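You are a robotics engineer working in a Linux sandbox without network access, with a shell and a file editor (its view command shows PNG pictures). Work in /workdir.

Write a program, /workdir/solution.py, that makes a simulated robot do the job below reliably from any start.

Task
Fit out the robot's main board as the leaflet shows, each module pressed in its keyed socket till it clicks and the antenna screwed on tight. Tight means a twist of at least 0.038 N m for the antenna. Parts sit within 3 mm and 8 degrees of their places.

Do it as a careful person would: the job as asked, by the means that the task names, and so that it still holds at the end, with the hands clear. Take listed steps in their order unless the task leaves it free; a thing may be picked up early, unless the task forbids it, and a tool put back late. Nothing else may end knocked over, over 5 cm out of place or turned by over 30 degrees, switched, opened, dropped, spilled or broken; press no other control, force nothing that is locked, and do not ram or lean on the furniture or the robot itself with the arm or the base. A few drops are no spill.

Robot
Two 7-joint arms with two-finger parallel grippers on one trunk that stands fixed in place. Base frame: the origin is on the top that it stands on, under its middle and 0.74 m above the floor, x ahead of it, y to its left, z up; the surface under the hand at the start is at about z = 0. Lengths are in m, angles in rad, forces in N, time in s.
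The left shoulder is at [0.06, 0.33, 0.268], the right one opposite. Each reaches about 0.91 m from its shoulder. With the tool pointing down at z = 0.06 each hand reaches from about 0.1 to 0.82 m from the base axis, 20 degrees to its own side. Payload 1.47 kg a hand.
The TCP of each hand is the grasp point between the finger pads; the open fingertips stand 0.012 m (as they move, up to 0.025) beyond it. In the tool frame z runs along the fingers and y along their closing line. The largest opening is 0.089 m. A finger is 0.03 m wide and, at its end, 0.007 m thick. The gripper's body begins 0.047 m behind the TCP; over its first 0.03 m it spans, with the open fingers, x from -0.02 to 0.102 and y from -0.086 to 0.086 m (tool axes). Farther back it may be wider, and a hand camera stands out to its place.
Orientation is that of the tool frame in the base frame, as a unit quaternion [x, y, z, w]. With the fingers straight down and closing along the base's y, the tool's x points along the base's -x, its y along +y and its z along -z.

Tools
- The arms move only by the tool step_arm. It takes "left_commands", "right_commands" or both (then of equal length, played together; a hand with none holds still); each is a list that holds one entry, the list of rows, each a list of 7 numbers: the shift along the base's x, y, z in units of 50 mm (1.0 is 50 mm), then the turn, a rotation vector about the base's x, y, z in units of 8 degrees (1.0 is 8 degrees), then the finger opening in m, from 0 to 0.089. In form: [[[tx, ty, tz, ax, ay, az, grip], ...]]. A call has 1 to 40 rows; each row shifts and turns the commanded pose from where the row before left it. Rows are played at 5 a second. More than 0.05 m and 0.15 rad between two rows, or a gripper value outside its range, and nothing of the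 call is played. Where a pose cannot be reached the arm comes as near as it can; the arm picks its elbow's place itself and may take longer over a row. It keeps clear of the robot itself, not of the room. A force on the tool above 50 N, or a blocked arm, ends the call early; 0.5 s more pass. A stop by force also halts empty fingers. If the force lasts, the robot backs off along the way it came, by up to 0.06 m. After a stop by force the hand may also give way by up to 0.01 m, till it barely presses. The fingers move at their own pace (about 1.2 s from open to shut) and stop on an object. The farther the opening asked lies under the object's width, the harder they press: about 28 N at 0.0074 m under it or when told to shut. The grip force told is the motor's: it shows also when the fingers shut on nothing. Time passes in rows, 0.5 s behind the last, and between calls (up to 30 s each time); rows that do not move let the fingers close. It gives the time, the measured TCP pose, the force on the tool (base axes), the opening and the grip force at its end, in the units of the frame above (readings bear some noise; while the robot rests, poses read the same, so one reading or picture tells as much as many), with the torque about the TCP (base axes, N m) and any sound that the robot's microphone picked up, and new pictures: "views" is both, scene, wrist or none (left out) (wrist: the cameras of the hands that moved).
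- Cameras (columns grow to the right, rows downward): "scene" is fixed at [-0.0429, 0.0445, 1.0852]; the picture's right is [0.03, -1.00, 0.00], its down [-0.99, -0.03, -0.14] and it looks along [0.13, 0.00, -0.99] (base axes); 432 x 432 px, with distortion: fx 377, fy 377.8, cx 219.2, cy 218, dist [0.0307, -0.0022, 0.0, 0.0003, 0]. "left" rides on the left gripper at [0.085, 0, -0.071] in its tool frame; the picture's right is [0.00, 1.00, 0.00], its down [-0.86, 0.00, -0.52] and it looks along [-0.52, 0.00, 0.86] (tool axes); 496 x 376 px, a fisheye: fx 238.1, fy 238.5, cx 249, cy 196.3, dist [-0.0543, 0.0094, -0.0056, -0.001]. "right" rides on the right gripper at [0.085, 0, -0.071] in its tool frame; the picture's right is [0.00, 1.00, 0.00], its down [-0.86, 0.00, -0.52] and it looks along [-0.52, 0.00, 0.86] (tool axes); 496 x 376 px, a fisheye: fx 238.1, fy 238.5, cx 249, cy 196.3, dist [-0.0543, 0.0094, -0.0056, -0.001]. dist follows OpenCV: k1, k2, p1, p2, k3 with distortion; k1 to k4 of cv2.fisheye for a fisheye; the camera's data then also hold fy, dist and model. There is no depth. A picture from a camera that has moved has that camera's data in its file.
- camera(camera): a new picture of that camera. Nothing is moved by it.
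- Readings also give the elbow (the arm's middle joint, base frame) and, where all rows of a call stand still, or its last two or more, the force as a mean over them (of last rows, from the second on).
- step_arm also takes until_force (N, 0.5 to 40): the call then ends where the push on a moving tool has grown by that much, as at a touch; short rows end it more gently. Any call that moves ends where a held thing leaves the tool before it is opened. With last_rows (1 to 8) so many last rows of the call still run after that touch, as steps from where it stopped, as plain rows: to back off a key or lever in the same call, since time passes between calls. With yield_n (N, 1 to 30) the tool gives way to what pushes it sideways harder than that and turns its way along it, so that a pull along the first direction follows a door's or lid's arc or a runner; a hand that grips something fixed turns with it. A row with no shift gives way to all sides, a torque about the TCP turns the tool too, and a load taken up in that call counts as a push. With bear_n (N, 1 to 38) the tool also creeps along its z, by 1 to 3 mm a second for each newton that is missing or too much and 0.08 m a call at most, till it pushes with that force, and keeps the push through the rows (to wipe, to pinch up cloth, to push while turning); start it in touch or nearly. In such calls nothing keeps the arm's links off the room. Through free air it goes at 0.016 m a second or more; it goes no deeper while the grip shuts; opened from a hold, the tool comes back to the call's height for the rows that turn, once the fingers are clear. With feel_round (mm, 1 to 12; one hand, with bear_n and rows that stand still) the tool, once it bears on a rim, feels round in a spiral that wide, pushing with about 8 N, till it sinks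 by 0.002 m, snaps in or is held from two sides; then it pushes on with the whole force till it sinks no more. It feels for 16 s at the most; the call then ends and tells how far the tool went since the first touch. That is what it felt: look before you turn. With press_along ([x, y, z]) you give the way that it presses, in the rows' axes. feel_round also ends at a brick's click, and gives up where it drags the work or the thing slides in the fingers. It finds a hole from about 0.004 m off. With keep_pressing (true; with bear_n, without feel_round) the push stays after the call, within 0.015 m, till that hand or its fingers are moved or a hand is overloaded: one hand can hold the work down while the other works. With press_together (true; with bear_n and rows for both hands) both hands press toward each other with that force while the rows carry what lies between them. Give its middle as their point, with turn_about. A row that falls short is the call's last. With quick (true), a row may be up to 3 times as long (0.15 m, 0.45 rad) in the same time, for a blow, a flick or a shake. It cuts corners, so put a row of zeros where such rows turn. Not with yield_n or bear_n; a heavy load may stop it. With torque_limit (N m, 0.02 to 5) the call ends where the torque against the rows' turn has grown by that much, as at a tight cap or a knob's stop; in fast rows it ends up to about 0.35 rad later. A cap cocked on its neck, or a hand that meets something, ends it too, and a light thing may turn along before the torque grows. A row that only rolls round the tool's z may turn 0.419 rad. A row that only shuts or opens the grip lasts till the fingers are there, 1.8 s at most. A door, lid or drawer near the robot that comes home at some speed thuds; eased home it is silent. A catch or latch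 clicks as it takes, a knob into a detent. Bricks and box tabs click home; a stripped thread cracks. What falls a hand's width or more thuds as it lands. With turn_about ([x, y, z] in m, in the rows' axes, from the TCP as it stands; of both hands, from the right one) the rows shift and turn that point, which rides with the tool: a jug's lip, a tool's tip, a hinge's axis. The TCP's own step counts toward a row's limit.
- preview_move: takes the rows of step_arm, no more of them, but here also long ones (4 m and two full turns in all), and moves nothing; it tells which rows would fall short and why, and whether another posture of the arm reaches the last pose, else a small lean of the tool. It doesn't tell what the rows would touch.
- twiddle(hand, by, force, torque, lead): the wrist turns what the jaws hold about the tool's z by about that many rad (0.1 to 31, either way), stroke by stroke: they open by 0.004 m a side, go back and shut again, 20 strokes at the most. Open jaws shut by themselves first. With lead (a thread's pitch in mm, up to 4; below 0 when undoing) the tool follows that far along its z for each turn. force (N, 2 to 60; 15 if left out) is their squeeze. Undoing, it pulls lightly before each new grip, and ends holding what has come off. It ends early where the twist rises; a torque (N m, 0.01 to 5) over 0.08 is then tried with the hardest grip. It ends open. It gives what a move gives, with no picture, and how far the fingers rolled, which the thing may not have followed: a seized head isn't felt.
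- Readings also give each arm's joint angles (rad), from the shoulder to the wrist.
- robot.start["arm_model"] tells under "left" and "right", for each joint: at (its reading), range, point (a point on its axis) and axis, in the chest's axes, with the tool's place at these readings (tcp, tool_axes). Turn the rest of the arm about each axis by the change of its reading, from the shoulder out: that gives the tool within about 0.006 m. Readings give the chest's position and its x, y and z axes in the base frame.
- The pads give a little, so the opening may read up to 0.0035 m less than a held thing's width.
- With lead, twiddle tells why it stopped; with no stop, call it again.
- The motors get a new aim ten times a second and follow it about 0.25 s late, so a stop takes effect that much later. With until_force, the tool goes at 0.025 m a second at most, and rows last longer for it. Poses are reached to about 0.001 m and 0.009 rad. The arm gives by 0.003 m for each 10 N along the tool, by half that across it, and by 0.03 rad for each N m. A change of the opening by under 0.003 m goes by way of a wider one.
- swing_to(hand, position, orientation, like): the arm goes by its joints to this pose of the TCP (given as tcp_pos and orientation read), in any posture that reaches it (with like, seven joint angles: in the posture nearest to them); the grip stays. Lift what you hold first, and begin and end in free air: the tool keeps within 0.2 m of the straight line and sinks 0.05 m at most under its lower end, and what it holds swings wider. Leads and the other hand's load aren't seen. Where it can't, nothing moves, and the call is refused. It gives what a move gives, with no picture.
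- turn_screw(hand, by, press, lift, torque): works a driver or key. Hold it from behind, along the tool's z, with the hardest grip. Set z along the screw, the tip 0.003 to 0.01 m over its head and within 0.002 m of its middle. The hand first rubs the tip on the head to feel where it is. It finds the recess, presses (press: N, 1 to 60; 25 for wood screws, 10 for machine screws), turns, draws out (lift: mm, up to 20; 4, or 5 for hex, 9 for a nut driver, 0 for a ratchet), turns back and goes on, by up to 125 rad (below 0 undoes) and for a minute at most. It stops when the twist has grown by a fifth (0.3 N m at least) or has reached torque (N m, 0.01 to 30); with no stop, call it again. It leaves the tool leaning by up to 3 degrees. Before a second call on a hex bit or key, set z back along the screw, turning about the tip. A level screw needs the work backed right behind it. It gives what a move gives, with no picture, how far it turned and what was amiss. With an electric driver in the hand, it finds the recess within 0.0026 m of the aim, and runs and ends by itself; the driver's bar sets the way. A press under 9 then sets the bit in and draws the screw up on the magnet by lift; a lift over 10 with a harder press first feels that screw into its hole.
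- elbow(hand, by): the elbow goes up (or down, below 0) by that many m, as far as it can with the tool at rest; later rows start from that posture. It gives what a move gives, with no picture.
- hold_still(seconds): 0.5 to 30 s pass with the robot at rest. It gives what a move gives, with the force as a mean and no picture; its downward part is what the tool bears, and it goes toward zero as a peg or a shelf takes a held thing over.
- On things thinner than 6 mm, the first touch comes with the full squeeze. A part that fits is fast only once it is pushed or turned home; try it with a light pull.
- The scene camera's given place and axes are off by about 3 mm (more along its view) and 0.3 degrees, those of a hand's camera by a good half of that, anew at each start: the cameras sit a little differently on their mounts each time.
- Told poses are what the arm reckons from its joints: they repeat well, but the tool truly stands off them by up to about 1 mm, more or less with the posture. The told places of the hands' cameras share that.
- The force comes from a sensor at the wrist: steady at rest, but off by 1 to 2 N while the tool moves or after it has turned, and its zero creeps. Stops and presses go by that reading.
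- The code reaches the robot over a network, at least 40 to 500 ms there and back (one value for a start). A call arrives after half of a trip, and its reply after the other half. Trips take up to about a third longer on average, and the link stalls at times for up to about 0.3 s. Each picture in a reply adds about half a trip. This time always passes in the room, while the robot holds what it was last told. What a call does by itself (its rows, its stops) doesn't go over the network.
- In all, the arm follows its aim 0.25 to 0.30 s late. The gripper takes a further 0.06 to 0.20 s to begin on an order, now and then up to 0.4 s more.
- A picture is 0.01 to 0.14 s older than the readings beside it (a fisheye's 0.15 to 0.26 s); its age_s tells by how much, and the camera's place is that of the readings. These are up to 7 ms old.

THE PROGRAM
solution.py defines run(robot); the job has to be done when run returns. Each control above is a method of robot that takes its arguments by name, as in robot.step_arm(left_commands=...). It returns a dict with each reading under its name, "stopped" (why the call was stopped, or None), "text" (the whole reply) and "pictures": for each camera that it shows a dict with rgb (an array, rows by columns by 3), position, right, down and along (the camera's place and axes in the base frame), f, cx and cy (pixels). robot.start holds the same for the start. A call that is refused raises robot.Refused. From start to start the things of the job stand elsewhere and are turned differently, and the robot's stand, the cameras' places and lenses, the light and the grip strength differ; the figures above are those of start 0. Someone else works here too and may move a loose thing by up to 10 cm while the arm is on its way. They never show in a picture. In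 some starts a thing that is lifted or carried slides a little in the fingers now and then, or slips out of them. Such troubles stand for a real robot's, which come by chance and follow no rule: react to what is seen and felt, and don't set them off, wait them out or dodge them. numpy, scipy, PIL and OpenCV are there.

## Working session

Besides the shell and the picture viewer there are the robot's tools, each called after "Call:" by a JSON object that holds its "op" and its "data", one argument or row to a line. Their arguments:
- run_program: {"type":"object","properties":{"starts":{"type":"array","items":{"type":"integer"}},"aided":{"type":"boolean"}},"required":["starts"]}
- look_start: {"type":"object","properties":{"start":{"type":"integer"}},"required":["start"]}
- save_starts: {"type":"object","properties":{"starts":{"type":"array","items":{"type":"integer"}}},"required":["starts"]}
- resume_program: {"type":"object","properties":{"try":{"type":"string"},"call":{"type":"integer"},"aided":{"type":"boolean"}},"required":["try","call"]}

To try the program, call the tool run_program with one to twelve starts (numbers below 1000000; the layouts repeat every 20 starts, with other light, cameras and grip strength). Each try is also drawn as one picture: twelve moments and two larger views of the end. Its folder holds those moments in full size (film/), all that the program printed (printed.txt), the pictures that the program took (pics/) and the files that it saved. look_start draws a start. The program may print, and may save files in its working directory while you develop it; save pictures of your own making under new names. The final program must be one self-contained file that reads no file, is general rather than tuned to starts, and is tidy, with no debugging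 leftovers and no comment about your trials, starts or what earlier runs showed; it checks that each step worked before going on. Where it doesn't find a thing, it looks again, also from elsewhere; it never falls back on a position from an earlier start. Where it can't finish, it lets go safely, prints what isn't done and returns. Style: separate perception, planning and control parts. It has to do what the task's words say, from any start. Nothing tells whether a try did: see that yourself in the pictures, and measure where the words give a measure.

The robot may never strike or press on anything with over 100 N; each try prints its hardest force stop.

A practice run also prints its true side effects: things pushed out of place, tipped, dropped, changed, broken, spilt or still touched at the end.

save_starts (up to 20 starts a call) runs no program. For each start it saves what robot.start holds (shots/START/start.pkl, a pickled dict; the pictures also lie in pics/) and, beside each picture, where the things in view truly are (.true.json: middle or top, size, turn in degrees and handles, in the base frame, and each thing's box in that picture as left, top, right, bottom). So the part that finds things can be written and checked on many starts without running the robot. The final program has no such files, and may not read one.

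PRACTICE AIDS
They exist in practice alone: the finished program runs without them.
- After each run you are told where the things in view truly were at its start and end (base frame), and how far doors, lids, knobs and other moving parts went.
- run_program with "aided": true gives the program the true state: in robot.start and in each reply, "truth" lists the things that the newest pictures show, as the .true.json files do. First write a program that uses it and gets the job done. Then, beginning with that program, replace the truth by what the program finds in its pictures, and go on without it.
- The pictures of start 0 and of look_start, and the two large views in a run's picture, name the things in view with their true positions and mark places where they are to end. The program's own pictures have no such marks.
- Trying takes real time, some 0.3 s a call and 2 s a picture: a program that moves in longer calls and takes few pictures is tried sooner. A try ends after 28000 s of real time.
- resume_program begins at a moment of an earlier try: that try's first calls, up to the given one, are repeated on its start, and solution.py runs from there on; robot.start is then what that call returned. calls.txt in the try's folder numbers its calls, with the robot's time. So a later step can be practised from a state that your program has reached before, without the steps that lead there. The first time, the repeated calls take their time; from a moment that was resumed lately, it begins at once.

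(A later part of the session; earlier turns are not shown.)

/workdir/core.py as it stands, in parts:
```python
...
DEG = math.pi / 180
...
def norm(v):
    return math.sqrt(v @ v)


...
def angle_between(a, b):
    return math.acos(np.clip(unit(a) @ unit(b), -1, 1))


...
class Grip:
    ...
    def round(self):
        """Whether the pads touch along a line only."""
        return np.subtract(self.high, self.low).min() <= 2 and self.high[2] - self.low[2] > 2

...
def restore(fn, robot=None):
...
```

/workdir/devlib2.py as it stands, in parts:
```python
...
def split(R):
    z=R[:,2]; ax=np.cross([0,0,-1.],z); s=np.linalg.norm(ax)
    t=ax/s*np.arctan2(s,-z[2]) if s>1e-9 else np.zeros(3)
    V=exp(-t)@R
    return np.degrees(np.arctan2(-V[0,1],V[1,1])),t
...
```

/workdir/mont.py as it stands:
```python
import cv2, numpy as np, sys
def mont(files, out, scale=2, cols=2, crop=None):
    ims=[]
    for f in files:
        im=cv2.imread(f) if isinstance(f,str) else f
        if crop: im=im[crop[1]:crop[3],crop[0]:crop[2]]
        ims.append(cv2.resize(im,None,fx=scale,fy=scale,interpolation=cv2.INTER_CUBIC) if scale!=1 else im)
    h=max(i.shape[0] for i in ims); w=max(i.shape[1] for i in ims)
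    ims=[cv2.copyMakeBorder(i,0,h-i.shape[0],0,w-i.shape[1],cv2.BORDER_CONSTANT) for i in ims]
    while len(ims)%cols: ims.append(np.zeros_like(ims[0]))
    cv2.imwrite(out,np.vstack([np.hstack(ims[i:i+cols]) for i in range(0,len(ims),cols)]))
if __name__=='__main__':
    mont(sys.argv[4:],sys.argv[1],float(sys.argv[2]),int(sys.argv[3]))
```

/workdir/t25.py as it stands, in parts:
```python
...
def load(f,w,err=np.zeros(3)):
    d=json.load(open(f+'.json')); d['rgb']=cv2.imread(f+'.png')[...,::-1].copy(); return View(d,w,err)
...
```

```bash
cd /workdir && flt() { grep -v "   \. \| go \|ROUND\|REFUSED\| sight \|bare \|held firm\|spot .*\[\]$" | cut -c1-165; }; echo == 205; awk '/INJECT plate/{f=1} f' runs/047_start205/trace.txt | flt | grep -v "spot.*-[0-9.]*)\]" | head -28; echo == 209; awk '/INJECT/{f=1} f' runs/047_start209/trace.txt | flt | head -24; echo == 203;  awk '/INJECT/{f=1} f' runs/047_start203/trace.txt | flt | grep -v "spot.*-[0-9.]*)\]" | grep -v sight_held | head -30
```

```text
== 205
 510 1256.2 INJECT plate [0.1822 0.0379 0.0003]
 513 1260.8 SETBACK the antenna has slipped out of the fingers
 526 1281.4    spot [ 0.308 -0.044] 3.01 [('ant', 5321, 2.3)]
 530 1288.1 examine antenna q 2.2 lead 6925 [False False] at 0.315 -0.047 0.034 tilt 97 TRUE-EST(-54.7 -115.8 -27.8 tilt 91 yaw -92.3)
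 530 1288.1 SETBACK there is no way to take hold of the antenna
 534 1327.1 examine antenna q 1.6 lead 6407 [False False] at 0.314 -0.046 0.033 tilt 95 TRUE-EST(-54.2 -116.5 -26.7 tilt 91 yaw -92.4)
 536 1332.0 examine antenna q 0.5 lead 1476 [False True] at 0.316 -0.048 0.035 tilt 97 TRUE-EST(-55.6 -114.9 -28.5 tilt 91 yaw -89.0)
 609 1476.4    spot [ 0.66 -0.2 ] 0.74 [('ant', 199, 0.6)]
 609 1476.4    spot [ 0.66 -0.2 ] 0.74 [('ant', 199, 0.6)]
 621 1513.5    spot [-0.076  0.392] 3.68 [('ant', 12009, 3.8)]
 625 1519.6 examine antenna q 3.9 lead 13570 [False False] at -0.060 0.393 0.007 tilt 93 TRUE-EST(-0.7 0.4 -0.6 tilt 91 yaw -177.0)
 625 1519.6 PICK antenna left moves 3 axis 0 tilt 22 opening 0.027 tcp [-0.0839  0.3901  0.0318]
 630 1537.4 sight_held antenna q 3.7 at -0.060 0.392 0.027 tilt 93 TRUE-EST(1.1 0.9 -0.6 tilt 90 yaw -178.5)
 630 1537.4 DROP antenna seat None tilt 22 part tilt 93 [0.4    0.4475 0.007 ]
 637 1546.7 sight_held antenna q 3.5 at 0.400 0.420 0.025 tilt 93 TRUE-EST(-0.6 -1.2 -0.6 tilt 91 yaw -177.3)
 638 1549.4 put down at height 1.6 F [0.2, 0.1, 0.7] T [0.0, 0.02, -0.01]
 640 1552.4 after release at 0.400 0.420 0.006 tilt 93 TRUE-EST(-0.0 -1.0 0.4 tilt 92 yaw -174.0)
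 644 1559.0 examine antenna q 4.5 lead 20377 [False False] at 0.400 0.420 0.007 tilt 93 TRUE-EST(-0.3 -0.6 -0.6 tilt 92 yaw -174.4)
 644 1559.0 PICK antenna left moves 2 axis 0 tilt 43 opening 0.0228 tcp [0.4005 0.3999 0.0298]
 650 1574.2 SETBACK the antenna has slipped out of the fingers
 656 1581.7    spot [0.4  0.44] 3.71 [('ant', 7801, 3.8)]
 660 1589.1 examine antenna q 4.3 lead 19309 [False False] at 0.400 0.424 0.007 tilt 93 TRUE-EST(-1.3 -0.1 -0.6 tilt 91 yaw -176.7)
 660 1589.1 PICK antenna left moves 2 axis 0 tilt 43 opening 0.0228 tcp [0.4005 0.4044 0.0298]
 666 1604.5 sight_held antenna q 0.8 at 0.400 0.425 0.028 tilt 93 TRUE-EST(-1.1 -0.6 -0.6 tilt 93 yaw -170.4)
 666 1604.5 DROP antenna seat None tilt 50 part tilt 0 [ 0.4   0.42 -0.  ]
 668 1610.1 sight_held antenna q 0.9 at 0.400 0.419 0.065 tilt 0 TRUE-EST(-0.7 1.1 5.5 tilt 0 yaw 107.8)
 668 1610.1 SETBACK the antenna has slid in the fingers
 668 1610.1 DROP antenna seat None tilt 50 part tilt 0 [ 0.4   0.42 -0.  ]
== 209
 261  656.6 INJECT channel [0.3335 0.1717 0.0007]
 264  661.1 SETBACK the antenna has slipped out of the fingers
 270  668.3    spot [0.312 0.16 ] 3.67 [('ant', 4906, 3.8)]
 274  674.9 examine antenna q 4.4 lead 19886 [False False] at 0.293 0.160 0.006 tilt 93 TRUE-EST(0.5 -0.3 -0.5 tilt 91 yaw -0.5)
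 274  674.9 PUSH antenna right from [0.3315 0.1601 0.0354] tilt 0 stroke [-0.124  0.     0.   ] shift [-0.12  0.    0.  ]
 292  726.2 examine antenna q 3.1 lead 5585 [False False] at 0.294 0.161 0.006 tilt 93 TRUE-EST(-1.4 0.6 -0.2 tilt 92 yaw 166.8)
 292  726.2 PUSH antenna right from [0.3404 0.1606 0.0351] tilt 0 stroke [-0.17  0.    0.  ] shift [-0.12  0.    0.  ]
 302  768.5 examine antenna q -0.6 lead -2069 [True True] at 0.158 0.162 0.005 tilt 93 TRUE-EST(-30.7 -0.2 1.2 tilt 92 yaw 171.8)
 304  772.2 examine antenna q -0.6 lead -2272 [True True] at 0.159 0.160 0.005 tilt 93 TRUE-EST(-31.9 1.9 1.4 tilt 92 yaw 178.1)
 310  780.4    spot [0.148 0.164] 3.27 [('ant', 5212, 3.1)]
 314  789.4 examine antenna q 3.9 lead 17428 [False False] at 0.128 0.162 0.005 tilt 93 TRUE-EST(-0.9 0.4 0.9 tilt 92 yaw -5.8)
 314  789.4 PICK antenna right moves 3 axis 0 tilt 2 opening 0.027 tcp [0.1491 0.1619 0.0276]
 319  806.6 sight_held antenna q 3.1 at 0.128 0.162 0.025 tilt 93 TRUE-EST(-0.6 -0.2 1.2 tilt 92 yaw -5.7)
 319  806.6 DROP antenna seat None tilt 2 part tilt 93 [ 0.4275 -0.38    0.007 ]
 321  813.1 sight_held antenna q 3.3 at 0.401 -0.380 0.026 tilt 93 TRUE-EST(0.9 -0.8 1.2 tilt 92 yaw -4.6)
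 322  816.8 put down at height -0.6 F [0.0, 0.2, 0.9] T [-0.05, 0.01, 0.0]
 324  819.5 after release at 0.400 -0.380 0.006 tilt 93 TRUE-EST(-0.0 1.0 0.4 tilt 92 yaw -6.0)
 331  829.0 examine antenna q 3.8 lead 17756 [False False] at 0.401 -0.379 0.006 tilt 93 TRUE-EST(-0.7 -0.2 0.0 tilt 92 yaw -6.3)
 331  829.0 PICK antenna right moves 2 axis 0 tilt 38 opening 0.0228 tcp [ 0.3851 -0.3789  0.0309]
 338  862.2 sight_held antenna q 2.0 at 0.401 -0.379 0.027 tilt 93 TRUE-EST(-0.2 -0.7 -0.8 tilt 92 yaw -7.3)
 338  862.2 DROP antenna seat None tilt 55 part tilt 0 [ 0.46 -0.38 -0.  ]
 345  874.8 DROP antenna seat None tilt 55 part tilt 0 [ 0.46 -0.38 -0.  ]
 347  882.5 DROP antenna seat None tilt 55 part tilt 0 [ 0.52 -0.38 -0.  ]
 349  889.8 DROP antenna seat None tilt 55 part tilt 0 [ 0.52 -0.38 -0.  ]
== 203
 373  949.9 INJECT channel [ 0.3743 -0.168   0.0009]
 376  954.4 SETBACK the antenna has slipped out of the fingers
 382  963.2    spot [ 0.376 -0.164] 3.64 [('ant', 5918, 2.8)]
 386  968.8 examine antenna q 2.8 lead 12382 [False False] at 0.378 -0.177 0.014 tilt 82 TRUE-EST(-1.4 -1.7 -2.8 tilt 80 yaw -1.9)
 386  968.8 PICK antenna right moves 2 axis 0 tilt 27 opening 0.0228 tcp [ 0.3814 -0.1894  0.0361]
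 392  986.3 DROP antenna seat None tilt 55 part tilt 0 [ 0.5 -0.4 -0. ]
 395  995.8 put down at height -0.5 F [-0.1, -0.2, 0.3] T [-0.02, -0.01, 0.02]
 397  999.1 after release at 0.500 -0.400 0.028 tilt 0 TRUE-EST(-1.0 -1.0 0.5 tilt 0 yaw -18.0)
 401 1004.6 examine antenna q 2.9 lead 7676 [False False] at 0.499 -0.401 0.027 tilt 0 TRUE-EST(-0.3 0.4 1.5 tilt 0 yaw -171.9)
 401 1004.6 PICK antenna right moves 1 axis 0 tilt 0 opening 0.027 tcp [ 0.4993 -0.4014  0.029 ]
 408 1023.4 INJECT open [ 0.2085 -0.2994  0.0013]
 411 1028.1 SETBACK the antenna has slipped out of the fingers
 430 1062.3    spot [ 0.292 -0.124] 1.63 [('ant', 263, 0.1)]
 430 1062.3    spot [ 0.312 -0.152] 0.91 [('ant', 566, 0.7)]
 430 1062.3    spot [ 0.344 -0.136] 0.89 [('ant', 9, 0.0)]
 489 1182.1    spot [ 0.36  -0.052] 3.93 [('ant', 6490, 3.2)]
 493 1188.7 examine antenna q 2.0 lead 1707 [False False] at 0.366 -0.046 0.039 tilt 77 TRUE-EST(10.9 -132.6 -6.1 tilt 80 yaw -169.3)
 495 1193.0 examine antenna q 1.7 lead 1424 [True False] at 0.367 -0.044 0.040 tilt 111 TRUE-EST(9.7 -134.9 -6.9 tilt 80 yaw 177.4)
 507 1213.1    spot [ 0.412 -0.04 ] 3.26 [('ant', 5404, 2.2)]
 511 1221.1 examine antenna q -2.0 lead -8380 [True True] at 0.411 -0.037 0.030 tilt 102 TRUE-EST(-34.4 -141.9 2.7 tilt 80 yaw 1.0)
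 513 1223.4 examine antenna q -2.2 lead -8990 [True True] at 0.410 -0.032 0.030 tilt 81 TRUE-EST(-33.2 -146.6 3.2 tilt 80 yaw -3.6)
 525 1251.6    spot [0.376 0.02 ] 2.69 [('ant', 637, 0.3)]
 579 1350.3    spot [ 0.312 -0.132] 0.89 [('ant', 82, 0.3)]
 579 1350.3    spot [ 0.312 -0.132] 0.89 [('ant', 82, 0.3)]
 604 1422.4    spot [0.368 0.016] 2.67 [('ant', 349, 0.3)]
 640 1478.5    spot [0.376 0.012] 2.86 [('ant', 149, 0.3)]
 640 1478.5    spot [0.376 0.012] 2.86 [('ant', 149, 0.3)]
 646 1502.0    spot [ 0.36  -0.056] 3.63 [('ant', 8716, 3.1)]
 650 1508.5 examine antenna q 1.5 lead 1000 [False True] at 0.365 -0.047 0.038 tilt 106 TRUE-EST(11.6 -132.3 -4.8 tilt 80 yaw 177.3)
 652 1512.9 examine antenna q 1.7 lead 1239 [True False] at 0.366 -0.057 0.037 tilt 105 TRUE-EST(11.0 -122.2 -4.4 tilt 80 yaw -177.4)
```

```bash
cd /workdir && awk '$1>=338 && $1<=372' runs/047_start209/trace.txt | grep -v "sight\|held firm\|bare" | cut -c1-235 | head -34; grep -n "_MAP" src/*.py | cut -c1-170 | head; sed -n '/^def find_parts/,$p' src/34_finding.py | head -75
```

```text
 338  862.2    . step_arm r 4  [ 384.2 -379.3   48.8] w 0.0088 PIC 
 338  862.2 ROUND antenna real 1111 cpu 130
 338  862.2 DROP antenna seat None tilt 55 part tilt 0 [ 0.46 -0.38 -0.  ]
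 339  862.2   REFUSED swing_to it found no way there; nothing moved
 341  865.2    . step_arm r 3  [ 383.8 -378.9  119.5] w 0.0088  
 342  866.3    . elbow r  {'by': 0.3} [ 384.3 -378.9  119.4] w 0.0088  [right hand out of reach, approached as far as the arm can: row 1]
 344  872.9    . step_arm r 14  [ 384.3 -378.6  189.2] w 0.0088  
 345  874.8    . elbow r  {'by': 0.3} [ 384.6 -378.9  189.6] w 0.0088  [right hand out of reach, approached as far as the arm can: row 1]
 345  874.8 go right [ 0.46   -0.3569  0.0895] legs None twist 3.14
 345  874.8 DROP antenna seat None tilt 55 part tilt 0 [ 0.46 -0.38 -0.  ]
 346  879.8    . elbow r  {'by': 0.3} [ 384.4 -379.   189.5] w 0.0088  [right hand out of reach, approached as far as the arm can: row 1]
 347  882.5    . elbow r  {'by': 0.3} [ 384.4 -379.   189.5] w 0.0088  [right hand out of reach, approached as far as the arm can: row 1]
 347  882.5 go right [ 0.46   -0.4031  0.0895] legs None twist 3.14
 347  882.5 DROP antenna seat None tilt 55 part tilt 0 [ 0.52 -0.38 -0.  ]
 348  886.9    . elbow r  {'by': 0.3} [ 384.4 -379.   189.5] w 0.0088  [right hand out of reach, approached as far as the arm can: row 1]
 349  889.8    . elbow r  {'by': 0.3} [ 384.4 -379.   189.5] w 0.0088  [right hand out of reach, approached as far as the arm can: row 1]
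 349  889.8 go right [ 0.52   -0.3569  0.0895] legs None twist 3.14
 349  889.8 DROP antenna seat None tilt 55 part tilt 0 [ 0.52 -0.38 -0.  ]
 350  894.4    . elbow r  {'by': 0.3} [ 384.4 -378.9  189.5] w 0.0088  [right hand out of reach, approached as far as the arm can: row 1]
 351  897.0    . elbow r  {'by': 0.3} [ 384.4 -379.   189.5] w 0.0088  [right hand out of reach, approached as far as the arm can: row 1]
 351  897.0 go right [ 0.5084 -0.4     0.0895] legs None twist 3.14
 351  897.0 DROP antenna seat None tilt 55 part tilt 0 [ 0.48 -0.38 -0.  ]
 352  899.9    . elbow r  {'by': 0.3} [ 384.4 -379.   189.5] w 0.0088  [right hand out of reach, approached as far as the arm can: row 1]
 353  903.0    . elbow r  {'by': 0.3} [ 384.4 -379.   189.5] w 0.0088  [right hand out of reach, approached as far as the arm can: row 1]
 353  903.0 go right [ 0.48   -0.3569  0.0895] legs None twist 3.14
 353  903.0 DROP antenna seat None tilt 55 part tilt 0 [ 0.48 -0.38 -0.  ]
 354  906.2    . elbow r  {'by': 0.3} [ 384.4 -378.9  189.5] w 0.0088  [right hand out of reach, approached as far as the arm can: row 1]
 355  908.9    . elbow r  {'by': 0.3} [ 384.4 -379.   189.5] w 0.0088  [right hand out of reach, approached as far as the arm can: row 1]
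 355  908.9 go right [ 0.4684 -0.4     0.0895] legs None twist 3.14
 355  908.9 DROP antenna seat None tilt 55 part tilt 0 [ 0.54 -0.38 -0.  ]
 356  912.3    . elbow r  {'by': 0.3} [ 384.4 -379.   189.5] w 0.0088  [right hand out of reach, approached as far as the arm can: row 1]
 357  915.0    . elbow r  {'by': 0.3} [ 384.4 -379.   189.5] w 0.0088  [right hand out of reach, approached as far as the arm can: row 1]
 357  915.0 go right [ 0.54   -0.3569  0.0895] legs None twist 3.14
 357  915.0 DROP antenna seat None tilt 55 part tilt 0 [ 0.54 -0.38 -0.  ]
src/34_finding.py:7:COARSE_MAP = MAP[::5, ::5].reshape(-1, 3)
src/55_grasp_planning.py:280:        places = COARSE_MAP + 0.005 * Z
src/78_scout.py:44:        free = COARSE_MAP[Obstacles(self.world.robot_blocks()).distances(COARSE_MAP).min(axis=0) > 0.06]
def find_parts(world, views):
    """Add to the world those missing parts that the views show. Returns the spots that it cannot explain."""
    if not views or not world.missing():
        return []
    things = world.things()
    sightings = [Sighting(view, things + view.hand) for view in views]
    maps, leads = {}, []
    for kind in world.missing():
        marked = [np.clip(colour_odds()[:, kind.marks].max(axis=1)[s.cells] - s.expected, 0, 5) * (s.colour < PAPER)
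                  for s in sightings]
        maps[kind] = np.max([blurred(votes(sightings, marked, height), 0.005) for height in (0.008, 0.024)], axis=0)
    for spot, strength in peaks(np.max(list(maps.values()), axis=0), 0.012, 30):
        spot = spot + Z * 0.016
        if strength < 0.6 or not world.missing():
            break
        if Obstacles(world.furniture() + world.hazards + world.part_blocks()).distances(spot).min() < 0.006:
            continue
        cell, near = tuple(np.rint((spot - MAP[0, 0]) / MAP_STEP).astype(int)[:2]), views_of(spot, views, 4, things)
        fits = [(fit_part(world, kind, spot, near)[0], kind) for kind in world.missing()
                if maps[kind][cell] > 0.4 * strength and len(near) > 1]
        fit, kind = max(fits, key=lambda pair: pair[0].gain, default=(None, None))
        trace('   spot', spot[:2], round(strength, 2), [(k.name[:3], int(f.gain), round(f.quality, 1)) for f, k in fits]) #DEV
        if fit and fit.quality > GOOD_FIT:
            world.parts.append(Part(kind, fit.pose))
        else:
            leads.append(spot)
    return leads
```

```bash
cd /workdir && sed -n '1,75p;150,240p' src/50_motion_planning.py; sed -n '1,8p' src/34_finding.py; awk '$1>=331 && $1<=338' runs/047_start209/trace.txt | grep -v "sight\|held firm\|bare" | cut -c1-200
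```

```text
# ======================================================================================
# Planning: postures, routes and camera places
# ======================================================================================

ROW_SHIFT, ROW_TURN = 0.045, 0.14
JOINT_MARGIN = np.array([0.15, 0.1, 0.15, 0.06, 0.2, 0.1, 0.2])
STRAIGHT_WRIST, STRAIGHT_ELBOW = 0.2, 0.75
TRAVEL_GAP = 0.02


class Kinematics:
    """One arm's joints, as robot.start describes them."""

    def __init__(self, model, chest):
        self.zero = np.array(model['at'])
        self.range = np.array(model['range'])
        self.points = chest(np.array(model['point']))
        self.axes = unit(np.array(model['axis']) @ chest.R.T)
        u, _, vt = np.linalg.svd(np.array(model['tool_axes']).T)
        self.tool = chest @ Pose(u @ vt, model['tcp'])
        self.foot = self.points[0] * (1, 1, 0)
        upper_arm = self.forward(np.array([0, 0.5, 0, 2, 0, 1, 0]))[1][2] - self.points[0]
        self.heading = math.atan2(upper_arm[1], upper_arm[0])
        self.outward = math.copysign(65 * DEG, self.foot[1])
        self.parking_place = self.foot + rotation(Z * self.outward) @ X * 0.42 + 0.33 * Z
        self.barred = []
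        self.parked_blocks = self.blocks(self.posture(Pose(tool_rotation(self.outward + math.pi), self.parking_place)))

    def forward(self, joints):
        """The tool's pose, and a point on each joint's axis with that axis."""
        R, shift, points, axes = np.eye(3), np.zeros(3), np.empty((7, 3)), np.empty((7, 3))
        for i, (point, axis, angle) in enumerate(zip(self.points, self.axes, joints - self.zero)):
            points[i], axes[i] = R @ point + shift, R @ axis
            R = R @ rotation(axis * angle)
            shift = points[i] - R @ point
        return Pose(R, shift) @ self.tool, points, axes

    def azimuth(self, point):
        return math.atan2(point[1] - self.foot[1], point[0] - self.foot[0])

    def radius(self, points):
        return np.linalg.norm((points - self.foot)[..., :2], axis=-1)

    def solve(self, joints, goal, free=slice(None), rounds=6):
        """The joints nearest to the given ones that reach the goal, or None."""
        joints = joints.copy()
        for _ in range(rounds):
            tool, points, axes = self.forward(joints)
            error = np.r_[goal.p - tool.p, rotation_vector(goal.R @ tool.R.T)]
            if np.abs(error).max() < 5e-4:
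                return joints
            jacobian = np.vstack([np.cross(axes, tool.p - points).T, axes.T])[:, free]
            step = jacobian.T @ np.linalg.solve(jacobian @ jacobian.T + 1e-5 * np.eye(6), error)
            joints[free] += step / max(1.0, np.abs(step).max() / 0.4)
        return None

    def ease(self, joints):
        """How far the joints keep from their limits and from straightness: under 0 is too near."""
        room = np.minimum(joints - self.range[:, 0], self.range[:, 1] - joints) / JOINT_MARGIN
        return min(room.min(), joints[5] / STRAIGHT_WRIST, 1 + (joints[3] - STRAIGHT_ELBOW) / 0.3) - 1

    def posture(self, tool):
        """The elbow-up joints for a tool pose, or None where the arm cannot take it with ease."""
        wrist = tool(-WRIST_LENGTH * Z)
        if not 0.17 < self.radius(wrist) < 0.78:
            return None
        joints = np.array([(self.azimuth(wrist) - self.heading) * self.axes[0, 2], 0.2, 0, 2.1, 0, 0.85, 0])
        guess, _, axes = self.forward(joints)
        joints[6] = wrap(yaw_and_lean(tool.R)[0] - yaw_and_lean(guess.R)[0]) * np.sign(axes[6, 2])
        joints = self.solve(joints, tool, free=[0, 1, 3, 4, 5, 6], rounds=14)
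        if joints is None:
            return None
        joints[6] = wrap(joints[6])
        return joints if self.ease(joints) > 0 else None



class Router:
    """Finds clear routes for a body from one tool pose to another, through places that are `allowed`.
    Near both ends it may pass closer to things."""

    def __init__(self, kinematics, joints, start, goal, body, obstacles, allowed):
        self.kinematics, self.body, self.obstacles, self.allowed = kinematics, body, obstacles, allowed
        self.start, self.goal, self.origin = start, goal, Route([], start, joints)
        self.ends = [(pose.p, body.clearance(obstacles, pose) - 1.5 * MM) for pose in (start, goal)]
        self.forearm_gap = min(0.005, kinematics.forearm(joints).clearance(obstacles) - 0.005)

    def clear(self, pose):
        gaps = [gap + 0.12 * max(0.0, norm(pose.p - end) - 0.025) for end, gap in self.ends]
        return self.allowed(pose.p) and self.body.clears(self.obstacles, pose, min(TRAVEL_GAP, *gaps))

    def extended(self, route, stops):
        """The route carried on straight from stop to stop, or None where that is not clear."""
        for stop in stops:
            if norm(stop.p - route.tool.p) < 0.2 * MM and route.tool.angle_to(stop) < 0.1 * DEG:
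                continue
            leg = self.kinematics.line(route.tool, stop, route.joints)
            between = (a.shifted((b.p - a.p) * t) for a, b in zip([route.tool] + leg, leg) for t in (0.25, 0.5, 0.75))
            trail = all(map(self.clear, itertools.chain(leg, between))) and self.kinematics.follow(route.joints, leg)
            if not trail or any(self.kinematics.forearm(joints).clearance(self.obstacles) < self.forearm_gap
                                for joints in trail):
                return None
            route = Route(route.legs + [leg], stop, trail[-1])
        return route

    def doorsteps(self, end):
        """Poses near an end of the route from which to go up: the end itself, and some with more room."""
        def room(pose):
            return min(self.body.clearance(self.obstacles, pose.shifted(z * Z), 0.07) for z in (0, 0.1))

        ways = [-end.R[:, 2], *OUTLOOKS[(OUTLOOKS[:, 2] > 0.1) & (OUTLOOKS[:, 2] < 0.9)][::2]]
        steps = [end.shifted(0.08 * way) for way in ways
                 if all(self.clear(end.shifted(length * way)) for length in (0.08, 0.04, 0.02, 0.01))]
        return list(dict.fromkeys([end] + steps[:1] + sorted(steps, key=room)[-1:]))

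    def arches(self, out, into):
        """Lists of stops that lead up, across and down again, the lowest first."""
        floor = max(out.p[2], into.p[2])
        for height in sorted({max(floor, height) for height in (0, 0.11, 0.15, 0.22, 0.33)}):
            yield [out, lifted(out, height), lifted(into, height), into]
        halfway = (self.kinematics.azimuth(out.p) + self.kinematics.azimuth(into.p)) / 2
        for height in (0.15, 0.25):
            first, last = lifted(out, height), lifted(into, height)
            inner = self.kinematics.foot + rotation(Z * halfway) @ X * 0.4 + Z * max(height, floor)
            yield [out, first, last, into]
            yield [out, first, upright(first), upright(last), last, into]
            yield [out, first, Pose(upright(first).R, inner), Pose(upright(last).R, inner), last, into]

    def wanderings(self, exits, entries):
        """Grow a tree of short legs toward random poses, and try to reach the goal from each new branch."""
        random, kinematics = np.random.default_rng(0), self.kinematics
        tree = list(filter(None, (self.extended(self.origin, [pose]) for pose in exits)))
        low, high = sorted(kinematics.azimuth(pose.p) for pose in (self.start, self.goal))
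        for _ in range(120):
            azimuth, radius, height, roll = random.uniform((low - 0.6, 0.25, 0.1, -2.5), (high + 0.6, 0.6, 0.4, 2.5))
            aim = Pose(tool_rotation(azimuth + math.pi + roll),
                       kinematics.foot + rotation(Z * azimuth) @ X * radius + Z * height)
            route = min(tree, key=lambda route: norm(route.tool.p - aim.p) + 0.1 * route.tool.angle_to(aim))
            route = self.extended(route, kinematics.line(route.tool, aim, route.joints)[:random.integers(2, 7)][-1:])
            if route:
                tree.append(route)
                into = entries[random.integers(len(entries))]
                yield self.extended(route, [lifted(into, random.uniform(0.05, 0.25)), into, self.goal])

    def attempts(self):
        yield self.extended(self.origin, [self.goal])
        yield from (self.extended(self.origin, stops) for stops in self.arches(self.start, self.goal))
        exits, entries = self.doorsteps(self.start), self.doorsteps(self.goal)
        for out, into in list(itertools.product(exits, entries))[1:]:
            yield from (self.extended(self.origin, stops + [self.goal]) for stops in self.arches(out, into))
        yield from self.wanderings(exits, entries)

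    def routes(self, then):
        """Yield routes from which the arm can go on through the poses `then`, the simplest first."""
        for route in filter(None, self.attempts()):
            if self.kinematics.follow(route.joints, then) is not None:
                yield route

    def can_swing(self, posture):
        """Whether the way is clear if the joints go evenly to a posture."""
        trail = np.linspace(self.origin.joints, posture, 40)
        poses, gap = [self.kinematics.forward(joints)[0] for joints in trail], TRAVEL_GAP - 3 * MM
        return (all(self.allowed(pose.p) and self.body.clears(self.obstacles, pose, gap) for pose in poses)
                and all(self.kinematics.forearm(joints).clears(self.obstacles, Pose(), 0.0) for joints in trail))


# ======================================================================================
# Perception: finding the things
# ======================================================================================

MAP_STEP = 4 * MM
MAP = np.dstack(np.meshgrid(np.arange(-0.16, 0.8, MAP_STEP), np.arange(-0.8, 0.8, MAP_STEP), 0, indexing='ij'))
COARSE_MAP = MAP[::5, ::5].reshape(-1, 3)
GOOD_FIT = 2.2
 331  829.0    . step_arm r 20  [ 399.3 -392.2   65.1] w 0.0267 PIC 
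 331  829.0 go right [ 0.4    -0.3922  0.0652] legs [1 16] twist 0.21
 331  829.0 examine antenna q 3.8 lead 17756 [False False] at 0.401 -0.379 0.006 tilt 93 TRUE-EST(-0.7 -0.2 0.0 tilt 92 yaw -6.3)
 331  829.0 ROUND antenna real 1075 cpu 123
 331  829.0 PICK antenna right moves 2 axis 0 tilt 38 opening 0.0228 tcp [ 0.3851 -0.3789  0.0309]
 333  843.8    . step_arm r 40  [ 305.1 -244.7  289. ] w 0.0228  
 334  853.6    . step_arm r 38  [ 383.4 -377.8   51.7] w 0.0228 PIC 
 334  853.6 go right [ 0.3851 -0.3789  0.0509] legs [2 3 3 5 6 4 4 6 4 25 1 2] twist 2.57
 335  857.2    . step_arm r 10 {'until_force': 7} [ 384.3 -378.7   31.6] w 0.0228 PIC 
 336  859.2    . step_arm r 9 {'until_force': 2} [ 384.2 -378.7   29.6] w 0.0232  [stopped in row 6 (right hand): force]
 337  860.8    . step_arm r 2  [ 384.2 -378.7   29.6] w 0.0088  
 338  862.2    . step_arm r 4  [ 384.2 -379.3   48.8] w 0.0088 PIC 
 338  862.2 ROUND antenna real 1111 cpu 130
 338  862.2 DROP antenna seat None tilt 55 part tilt 0 [ 0.46 -0.38 -0.  ]
```

```bash
cd /workdir && grep -h " go .*twist" runs/0{38,39,40,42,43,44,47}_*/trace.txt 2>/dev/null | grep -v "None" | awk '{t=$NF; n++; if(t>1.8) a++; else if (t>1.0) b++} END{print n,a,b}'; for f in runs/0{38,44,47}_*/trace.txt; do grep -v "   \. \|ROUND" $f | grep -B1 " go .*\] twist \(1\.[89]\|[23]\.\)" | grep -v "^--" | cut -c1-130 | sed "s|^|${f:5:12} |"; done | grep -v "bare\|spot" | head -40; grep -c "nowhere" runs/*/printed.txt | grep -v ":0"
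```

```text
2861 41 204
038_start22/  138  340.5 DROP fuse seat None tilt 55 part tilt 90 [ 0.4    -0.414   0.0145]
038_start22/  140  349.1 go right [ 0.4001 -0.4269  0.0636] legs [4 21 4] twist 1.97
038_start22/  192  469.1 go right [ 0.2374 -0.7108  0.33  ] legs [12] twist 0.59
038_start22/  196  490.1 go left [ 0.399  -0.381   0.0481] legs [5 2 4 36 4] twist 2.65
038_start22/  239  592.5 DROP fuse seat 1 tilt 30 part tilt 0 [0.1697 0.0359 0.028 ]
038_start22/  241  598.1 go left [0.1696 0.0237 0.0943] legs [2 15 1] twist 1.94
038_start22/  271  676.6 go left [ 0.1247 -0.1669  0.054 ] legs [1 3 23 4 1 2] twist 0.26
038_start22/  273  684.3 go left [0.2374 0.7104 0.33  ] legs [2 5 21] twist 1.86
038_start22/  286  724.4 DROP capacitor seat None tilt 35 part tilt 0 [ 0.4 -0.4 -0. ]
038_start22/  289  743.9 go right [ 0.3817 -0.4098  0.0832] legs [4 2 4 3 5 4 3 4 3 2 4 22 1] twist 2.12
038_start22/  375  970.2 DROP driver card seat None tilt 60 part tilt 0 [ 0.46    0.4403 -0.    ]
038_start22/  377  975.3 go left [0.4598 0.4658 0.0745] legs [2 12 1] twist 2.14
038_start22/  380  982.4 after release at 0.460 0.440 0.021 tilt 0 TRUE-EST(-0.0 2.0 0.2 tilt 0 yaw 1.0)
038_start22/  382  985.5 go left [0.46   0.4843 0.0627] legs [8] twist 1.88
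038_start33/  210  434.8 PICK capacitor left moves 3 axis 0 tilt 35 opening 0.0276 tcp [ 0.1614 -0.3552  0.035 ]
038_start33/  212  442.9 go left [ 0.1786 -0.3507  0.0608] legs [24 1 2] twist 2.77
038_start33/  215  448.7 SETBACK the fingers met something on their way to the capacitor
038_start33/  223  471.3 go left [0.2375 0.7104 0.33  ] legs [16 19 11] twist 2.04
038_start33/  290  553.4 PICK capacitor left moves 3 axis 0 tilt 35 opening 0.0316 tcp [ 0.1593 -0.3581  0.0352]
038_start33/  292  561.5 go left [ 0.1765 -0.3534  0.061 ] legs [24 1 2] twist 2.83
038_start33/  296  569.2 SETBACK the fingers shut to 28 mm on the capacitor, not as planned
038_start33/  306  577.8 go left [ 0.2338 -0.3174  0.0628] legs [17] twist 2.76
038_start33/  317  592.2 go left [0.2375 0.7104 0.33  ] legs [1 16 18 11] twist 2.05
038_start33/  403  677.6 PICK capacitor left moves 3 axis 0 tilt 39 opening 0.0316 tcp [ 0.1619 -0.3633  0.0353]
038_start33/  405  686.9 go left [ 0.1814 -0.3579  0.0601] legs [24 1 2] twist 2.77
038_start33/  409  695.2 SETBACK the fingers shut to 32 mm on the capacitor, not as planned
038_start33/  416  704.3 go left [ 0.2343 -0.3199  0.0629] legs [18] twist 2.78
038_start33/  427  718.9 go left [0.2375 0.7104 0.33  ] legs [1 16 18 11] twist 2.05
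038_start36/   79  231.6 DROP processor board seat None tilt 0 part tilt 0 [ 0.4   0.12 -0.  ]
038_start36/   83  245.6 go right [0.4    0.1362 0.0573] legs [5 9 5 14 4 2] twist 2.28
038_start36/  125  343.3 DROP relay seat None tilt 45 part tilt 0 [ 0.4   0.12 -0.  ]
038_start36/  128  374.6 go right [0.3999 0.0978 0.0645] legs [5 8 33 12 5] twist 2.11
038_start36/  187  507.2 go left [-0.124  -0.1236  0.0716] legs None twist 0.06
038_start36/  190  531.6 go left [-0.148  -0.1236  0.065 ] legs [2 2 5 5 3 6 4 4 6 6 3 3 13 3] twist 2.08
038_start37/   39   81.6 go left [0.2814 0.5181 0.093 ] legs [5] twist 1.16
038_start37/   41   86.4 go left [0.2981 0.5226 0.093 ] legs [18] twist 1.89
044_start108  269  702.2 after release at 0.380 0.480 0.021 tilt 0 TRUE-EST(-1.0 -1.0 0.2 tilt 0 yaw 0.0)
044_start108  271  705.0 go left [0.3579 0.5183 0.0627] legs [7] twist 2.16
044_start110  105  251.9 DROP fuse seat None tilt 45 part tilt 90 [0.527  0.4122 0.0145]
044_start110  107  258.0 go left [0.5293 0.4158 0.0652] legs [2 15 2] twist 2.50
runs/029_start12/printed.txt:14
runs/047_start209/printed.txt:33
```

```bash
cd /workdir && sed -n '/^def track_held/,/^def shows_seated/p' src/36_tracking.py; awk '$1>=411' runs/047_start203/trace.txt | grep " go " | awk '{gsub(/[\[\]]/," "); printf "%s:%s %.2f %.2f %s; ", $1, substr($4,1,1), $5,$6, ($9=="None"?"NONE":"")}' | cut -c1-1500; python3 - <<'EOF'
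from core import *
import glob
job,_,T=restore(sorted(glob.glob('runs/047_start203/ck_*'))[-1]); W=job.world
print(W.table.corners[:len(W.table.corners)//2,:2].round(2).tolist(), len(W.hazards))
EOF
```

```text
def track_held(world, part, view, grip):
    """The fit of a part between the fingers: where it was, unless it has clearly slid on the pads.
    One camera cannot tell every such shift from every other, so it is taken to slide downward."""
    shape, closing = part.kind.shape, view.tool.R[:, 1]
    down = unit(closing * closing[2] - Z)
    axes = np.array([np.cross(closing, down), closing, down]).T
    sightings = sightings_of(world, part.kind, part.middle, [view], [part])
    twist = (1.5 if grip.round else 0.2) * DEG

    def fitted(pose, slide):
        belief = Belief(pose, (0.3 * MM, 0.3 * MM, slide), (twist, 0.2 * DEG, twist), axes)
        return as_seen(shape, pose, sightings, belief)

    shifts = np.arange(2, 16)[:, None] * MM * down
    scores = rough_scores(shape, round(shape.reach / 10, 4), sightings, np.array([part.pose.R] * len(shifts)),
                          part.middle + shifts)
    firm, slid = fitted(part.pose, 0.3 * MM), fitted(part.pose.shifted(shifts[np.argmax(scores)]), 2 * MM)
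    trace('held', 'firm %.0f slid %.0f area %d' % (firm.gain, slid.gain, firm.area), *[offset(part.pose, f.pose, shape, axes) for f in (firm, slid)]) #DEV
    snapshot('held', world, part, view, grip) #DEV
    sunk = (slid.pose.p - firm.pose.p) @ down > 1.5 * MM
    return slid if sunk and slid.gain > firm.gain + 0.02 * abs(firm.gain) + 150 else firm
413:r 0.27 -0.39 ; 415:r 0.22 -0.24 ; 418:r 0.32 -0.35 ; 420:r 0.32 -0.21 ; 422:r 0.34 -0.21 ; 424:r 0.26 -0.19 ; 426:r 0.23 -0.14 ; 428:r 0.17 -0.08 ; 430:r 0.17 -0.09 ; 432:r 0.41 -0.11 ; 434:r 0.45 -0.09 ; 436:r 0.39 -0.16 ; 438:r 0.32 -0.21 ; 440:r 0.34 -0.26 ; 442:r 0.32 -0.17 ; 444:r 0.56 -0.41 ; 446:r 0.36 -0.41 ; 448:r 0.23 -0.48 ; 450:r 0.28 -0.16 ; 452:r 0.32 -0.20 ; 454:r 0.52 -0.20 ; 456:r 0.52 -0.05 ; 458:r 0.16 -0.01 ; 460:r 0.10 0.15 ; 462:r 0.32 0.17 ; 464:r 0.45 0.17 ; 466:r 0.46 0.24 ; 468:r 0.31 0.31 ; 471:r 0.24 0.25 ; 473:r 0.36 -0.10 ; 475:r 0.39 -0.16 ; 477:r 0.49 -0.05 ; 479:r 0.45 -0.03 ; 481:r 0.44 0.07 ; 483:r 0.46 -0.01 ; 485:r 0.43 -0.13 ; 487:r 0.36 -0.03 ; 489:r 0.34 -0.11 ; 491:r 0.32 -0.02 ; 493:r 0.29 -0.02 ; 495:r 0.32 -0.02 ; 497:r 0.33 -0.02 ; 499:r 0.32 0.06 ; 501:r 0.43 -0.05 ; 503:r 0.44 -0.06 ; 505:r 0.44 -0.06 ; 507:r 0.44 -0.06 ; 509:r 0.42 -0.13 ; 511:r 0.49 -0.08 ; 513:r 0.42 -0.13 ; 515:r 0.42 -0.12 ; 517:r 0.42 0.02 ; 519:r 0.46 -0.09 ; 521:r 0.31 -0.06 ; 523:r 0.31 -0.06 ; 525:r 0.31 0.03 ; 527:r 0.34 -0.16 ; 529:r 0.38 -0.14 ; 531:r 0.44 -0.18 ; 533:r 0.41 -0.15 ; 535:r 0.45 -0.09 ; 537:r 0.46 -0.14 ; 539:r 0.45 -0.11 ; 541:r 0.50 -0.02 ; 543:r 0.43 -0.12 ; 545:r 0.34 -0.03 ; 547:r 0.37 0.07 ; 549:r 0.43 0.08 ; 551:r 0.25 0.26 ; 553:r 0.28 0.23 ; 555:r 0.47 0.24 ; 557:r 0.48 0.09 ; 559:r 0.32 0.15 ; 561:r 0.14 0.09 ; 563:r 0.17 -0.03 ; 565:r 0.52 -0.07 ; 567:r 0.50 -0.32 ; 569:r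 0.38 -0.33 ; 571:r 0.28 -0.31 ; 574:r 0.07 -0.53 
[[-0.04, -0.68], [0.77, -0.68], [0.77, 0.58], [-0.04, 0.58]] 0
```

```bash
cd /workdir && sed -n '/^def find_table/,/^def find_parts/p' src/34_finding.py | head -40; cat > t35.py <<'EOF'
from t25 import *
P='runs/047_start203/pics/'; tgt=np.array([0.15,-0.692,0.006]); out=[]
for f in sorted(glob.glob(P+'*_right.json'),key=lambda f:int(f.split('/')[-1].split('_')[0])):
    if 'true' in f or int(f.split('/')[-1].split('_')[0])<470: continue
    d=json.load(open(f)); v=tgt-d['position']; a=angle_between(v,np.array(d['along']))/DEG
    if a<40 and norm(v)<.35: out.append((norm(v),f[:-5],a))
print([(round(a,2),b[-10:],round(c)) for a,b,c in out][:8])
from mont import mont
mont([b+'.png' for a,b,c in sorted(out)[:2]],'v/a.png',1,2)
EOF
python3 t35.py
```

```text
def find_table(world, views):
    """The table top: the outline round the bench and all the mat joined to it, a little inside its edge."""
    sightings = [Sighting(view, [(world.robot_shape, Pose())] + view.hand) for view in views]
    mat = blurred(votes(sightings, [colour_odds()[sighting.cells, MAT] > 0.5 for sighting in sightings], 0), 0.008)
    bench = (np.abs(world.bench.inverse(MAP)) < np.abs(PLATES.corners).max(axis=0) + 0.03).all(axis=-1)
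    patches, _ = ndimage.label(ndimage.binary_erosion(mat > 0.7, iterations=2) | bench)
    points = MAP[patches == patches[bench][0]]
    points = np.vstack([points, world.table.corners] if world.table else [points])[:, :2] / MM
    outline = cv2.approxPolyDP(points[ConvexHull(points).vertices].astype(np.float32), 8, True)[:, 0]
    return Shape([Prism(outline[ConvexHull(outline).vertices], -10, 0, MAT)])


def find_bench(world, views):
    """The bench's pose, or None where the views do not show it well."""
    sightings = [Sighting(view, world.things() + view.hand) for view in views]
    green = votes(sightings, [colour_odds()[sighting.cells, BOARD] for sighting in sightings], 0.026)
    seeds = [Pose.flat(*place[:2], yaw * DEG) for place, _ in peaks(blurred(np.maximum(green, 0), 0.04), 0.1, 3)
             for yaw in range(0, 180, 15)]
    pose = search(PLATES, 20 * MM, sightings, seeds, (0.012, 0.012, 0), (0, 0, 5 * DEG), keep=1, rounds=5)[0]
    poses = [refine(BENCH, guess, sightings, Belief(guess, **LEVEL)) for guess in (pose, pose @ HALF_TURN)]
    fit = max((Fit(pose, *evidence(BENCH, pose, sightings)) for pose in poses), key=lambda fit: fit.gain)
    trace('bench', fit.quality, fit.area) #DEV
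    return fit.pose if fit.area > 20000 and fit.quality > 1 else None


def find_leaflet(world, views):
    """The leaflet's pose, or None. It stands on the mat, somewhere ahead, and faces the robot."""
    sightings = [Sighting(view, world.things([LEAFLET]) + view.hand) for view in views]
    poses = [Pose.flat(x, y, math.atan2(y, x) + (yaw - 90) * DEG) for x in np.arange(0.2, 0.8, 0.08)
             for y in np.arange(-0.5, 0.51, 0.1) for yaw in (-30, 0, 30)]
    for spacing, shift, turn, keep in ((35 * MM, 0.03, 10 * DEG, 3), (12 * MM, 0.02, 2 * DEG, 1)):
        poses = search(LEAFLET_ON_MAT, spacing, sightings, poses, (shift, shift, 0), (0, 0, turn), keep)
    pose = refine(LEAFLET, poses[0], sightings, Belief(poses[0], **LEVEL), spans=(12, 9, 6, 4, 3))
    fit = Fit(pose, *evidence(LEAFLET_ON_MAT, pose, sightings))
    trace('leaflet', fit.quality, fit.area) #DEV
    return pose if fit.area > 20000 and fit.quality > 0.8 else None


def settled(world, kind, pose, without):
    """The pose, lowered or raised onto what bears it; on the open mat, also laid as it would rest.
[(0.31, '/631_right', 37), (0.31, '/772_right', 37), (0.35, '/828_right', 20), (0.23, '/865_right', 29), (0.24, '1008_right', 40), (0.17, '1010_right', 32), (0.23, '1180_right', 29), (0.24, '1429_right', 13)]
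```

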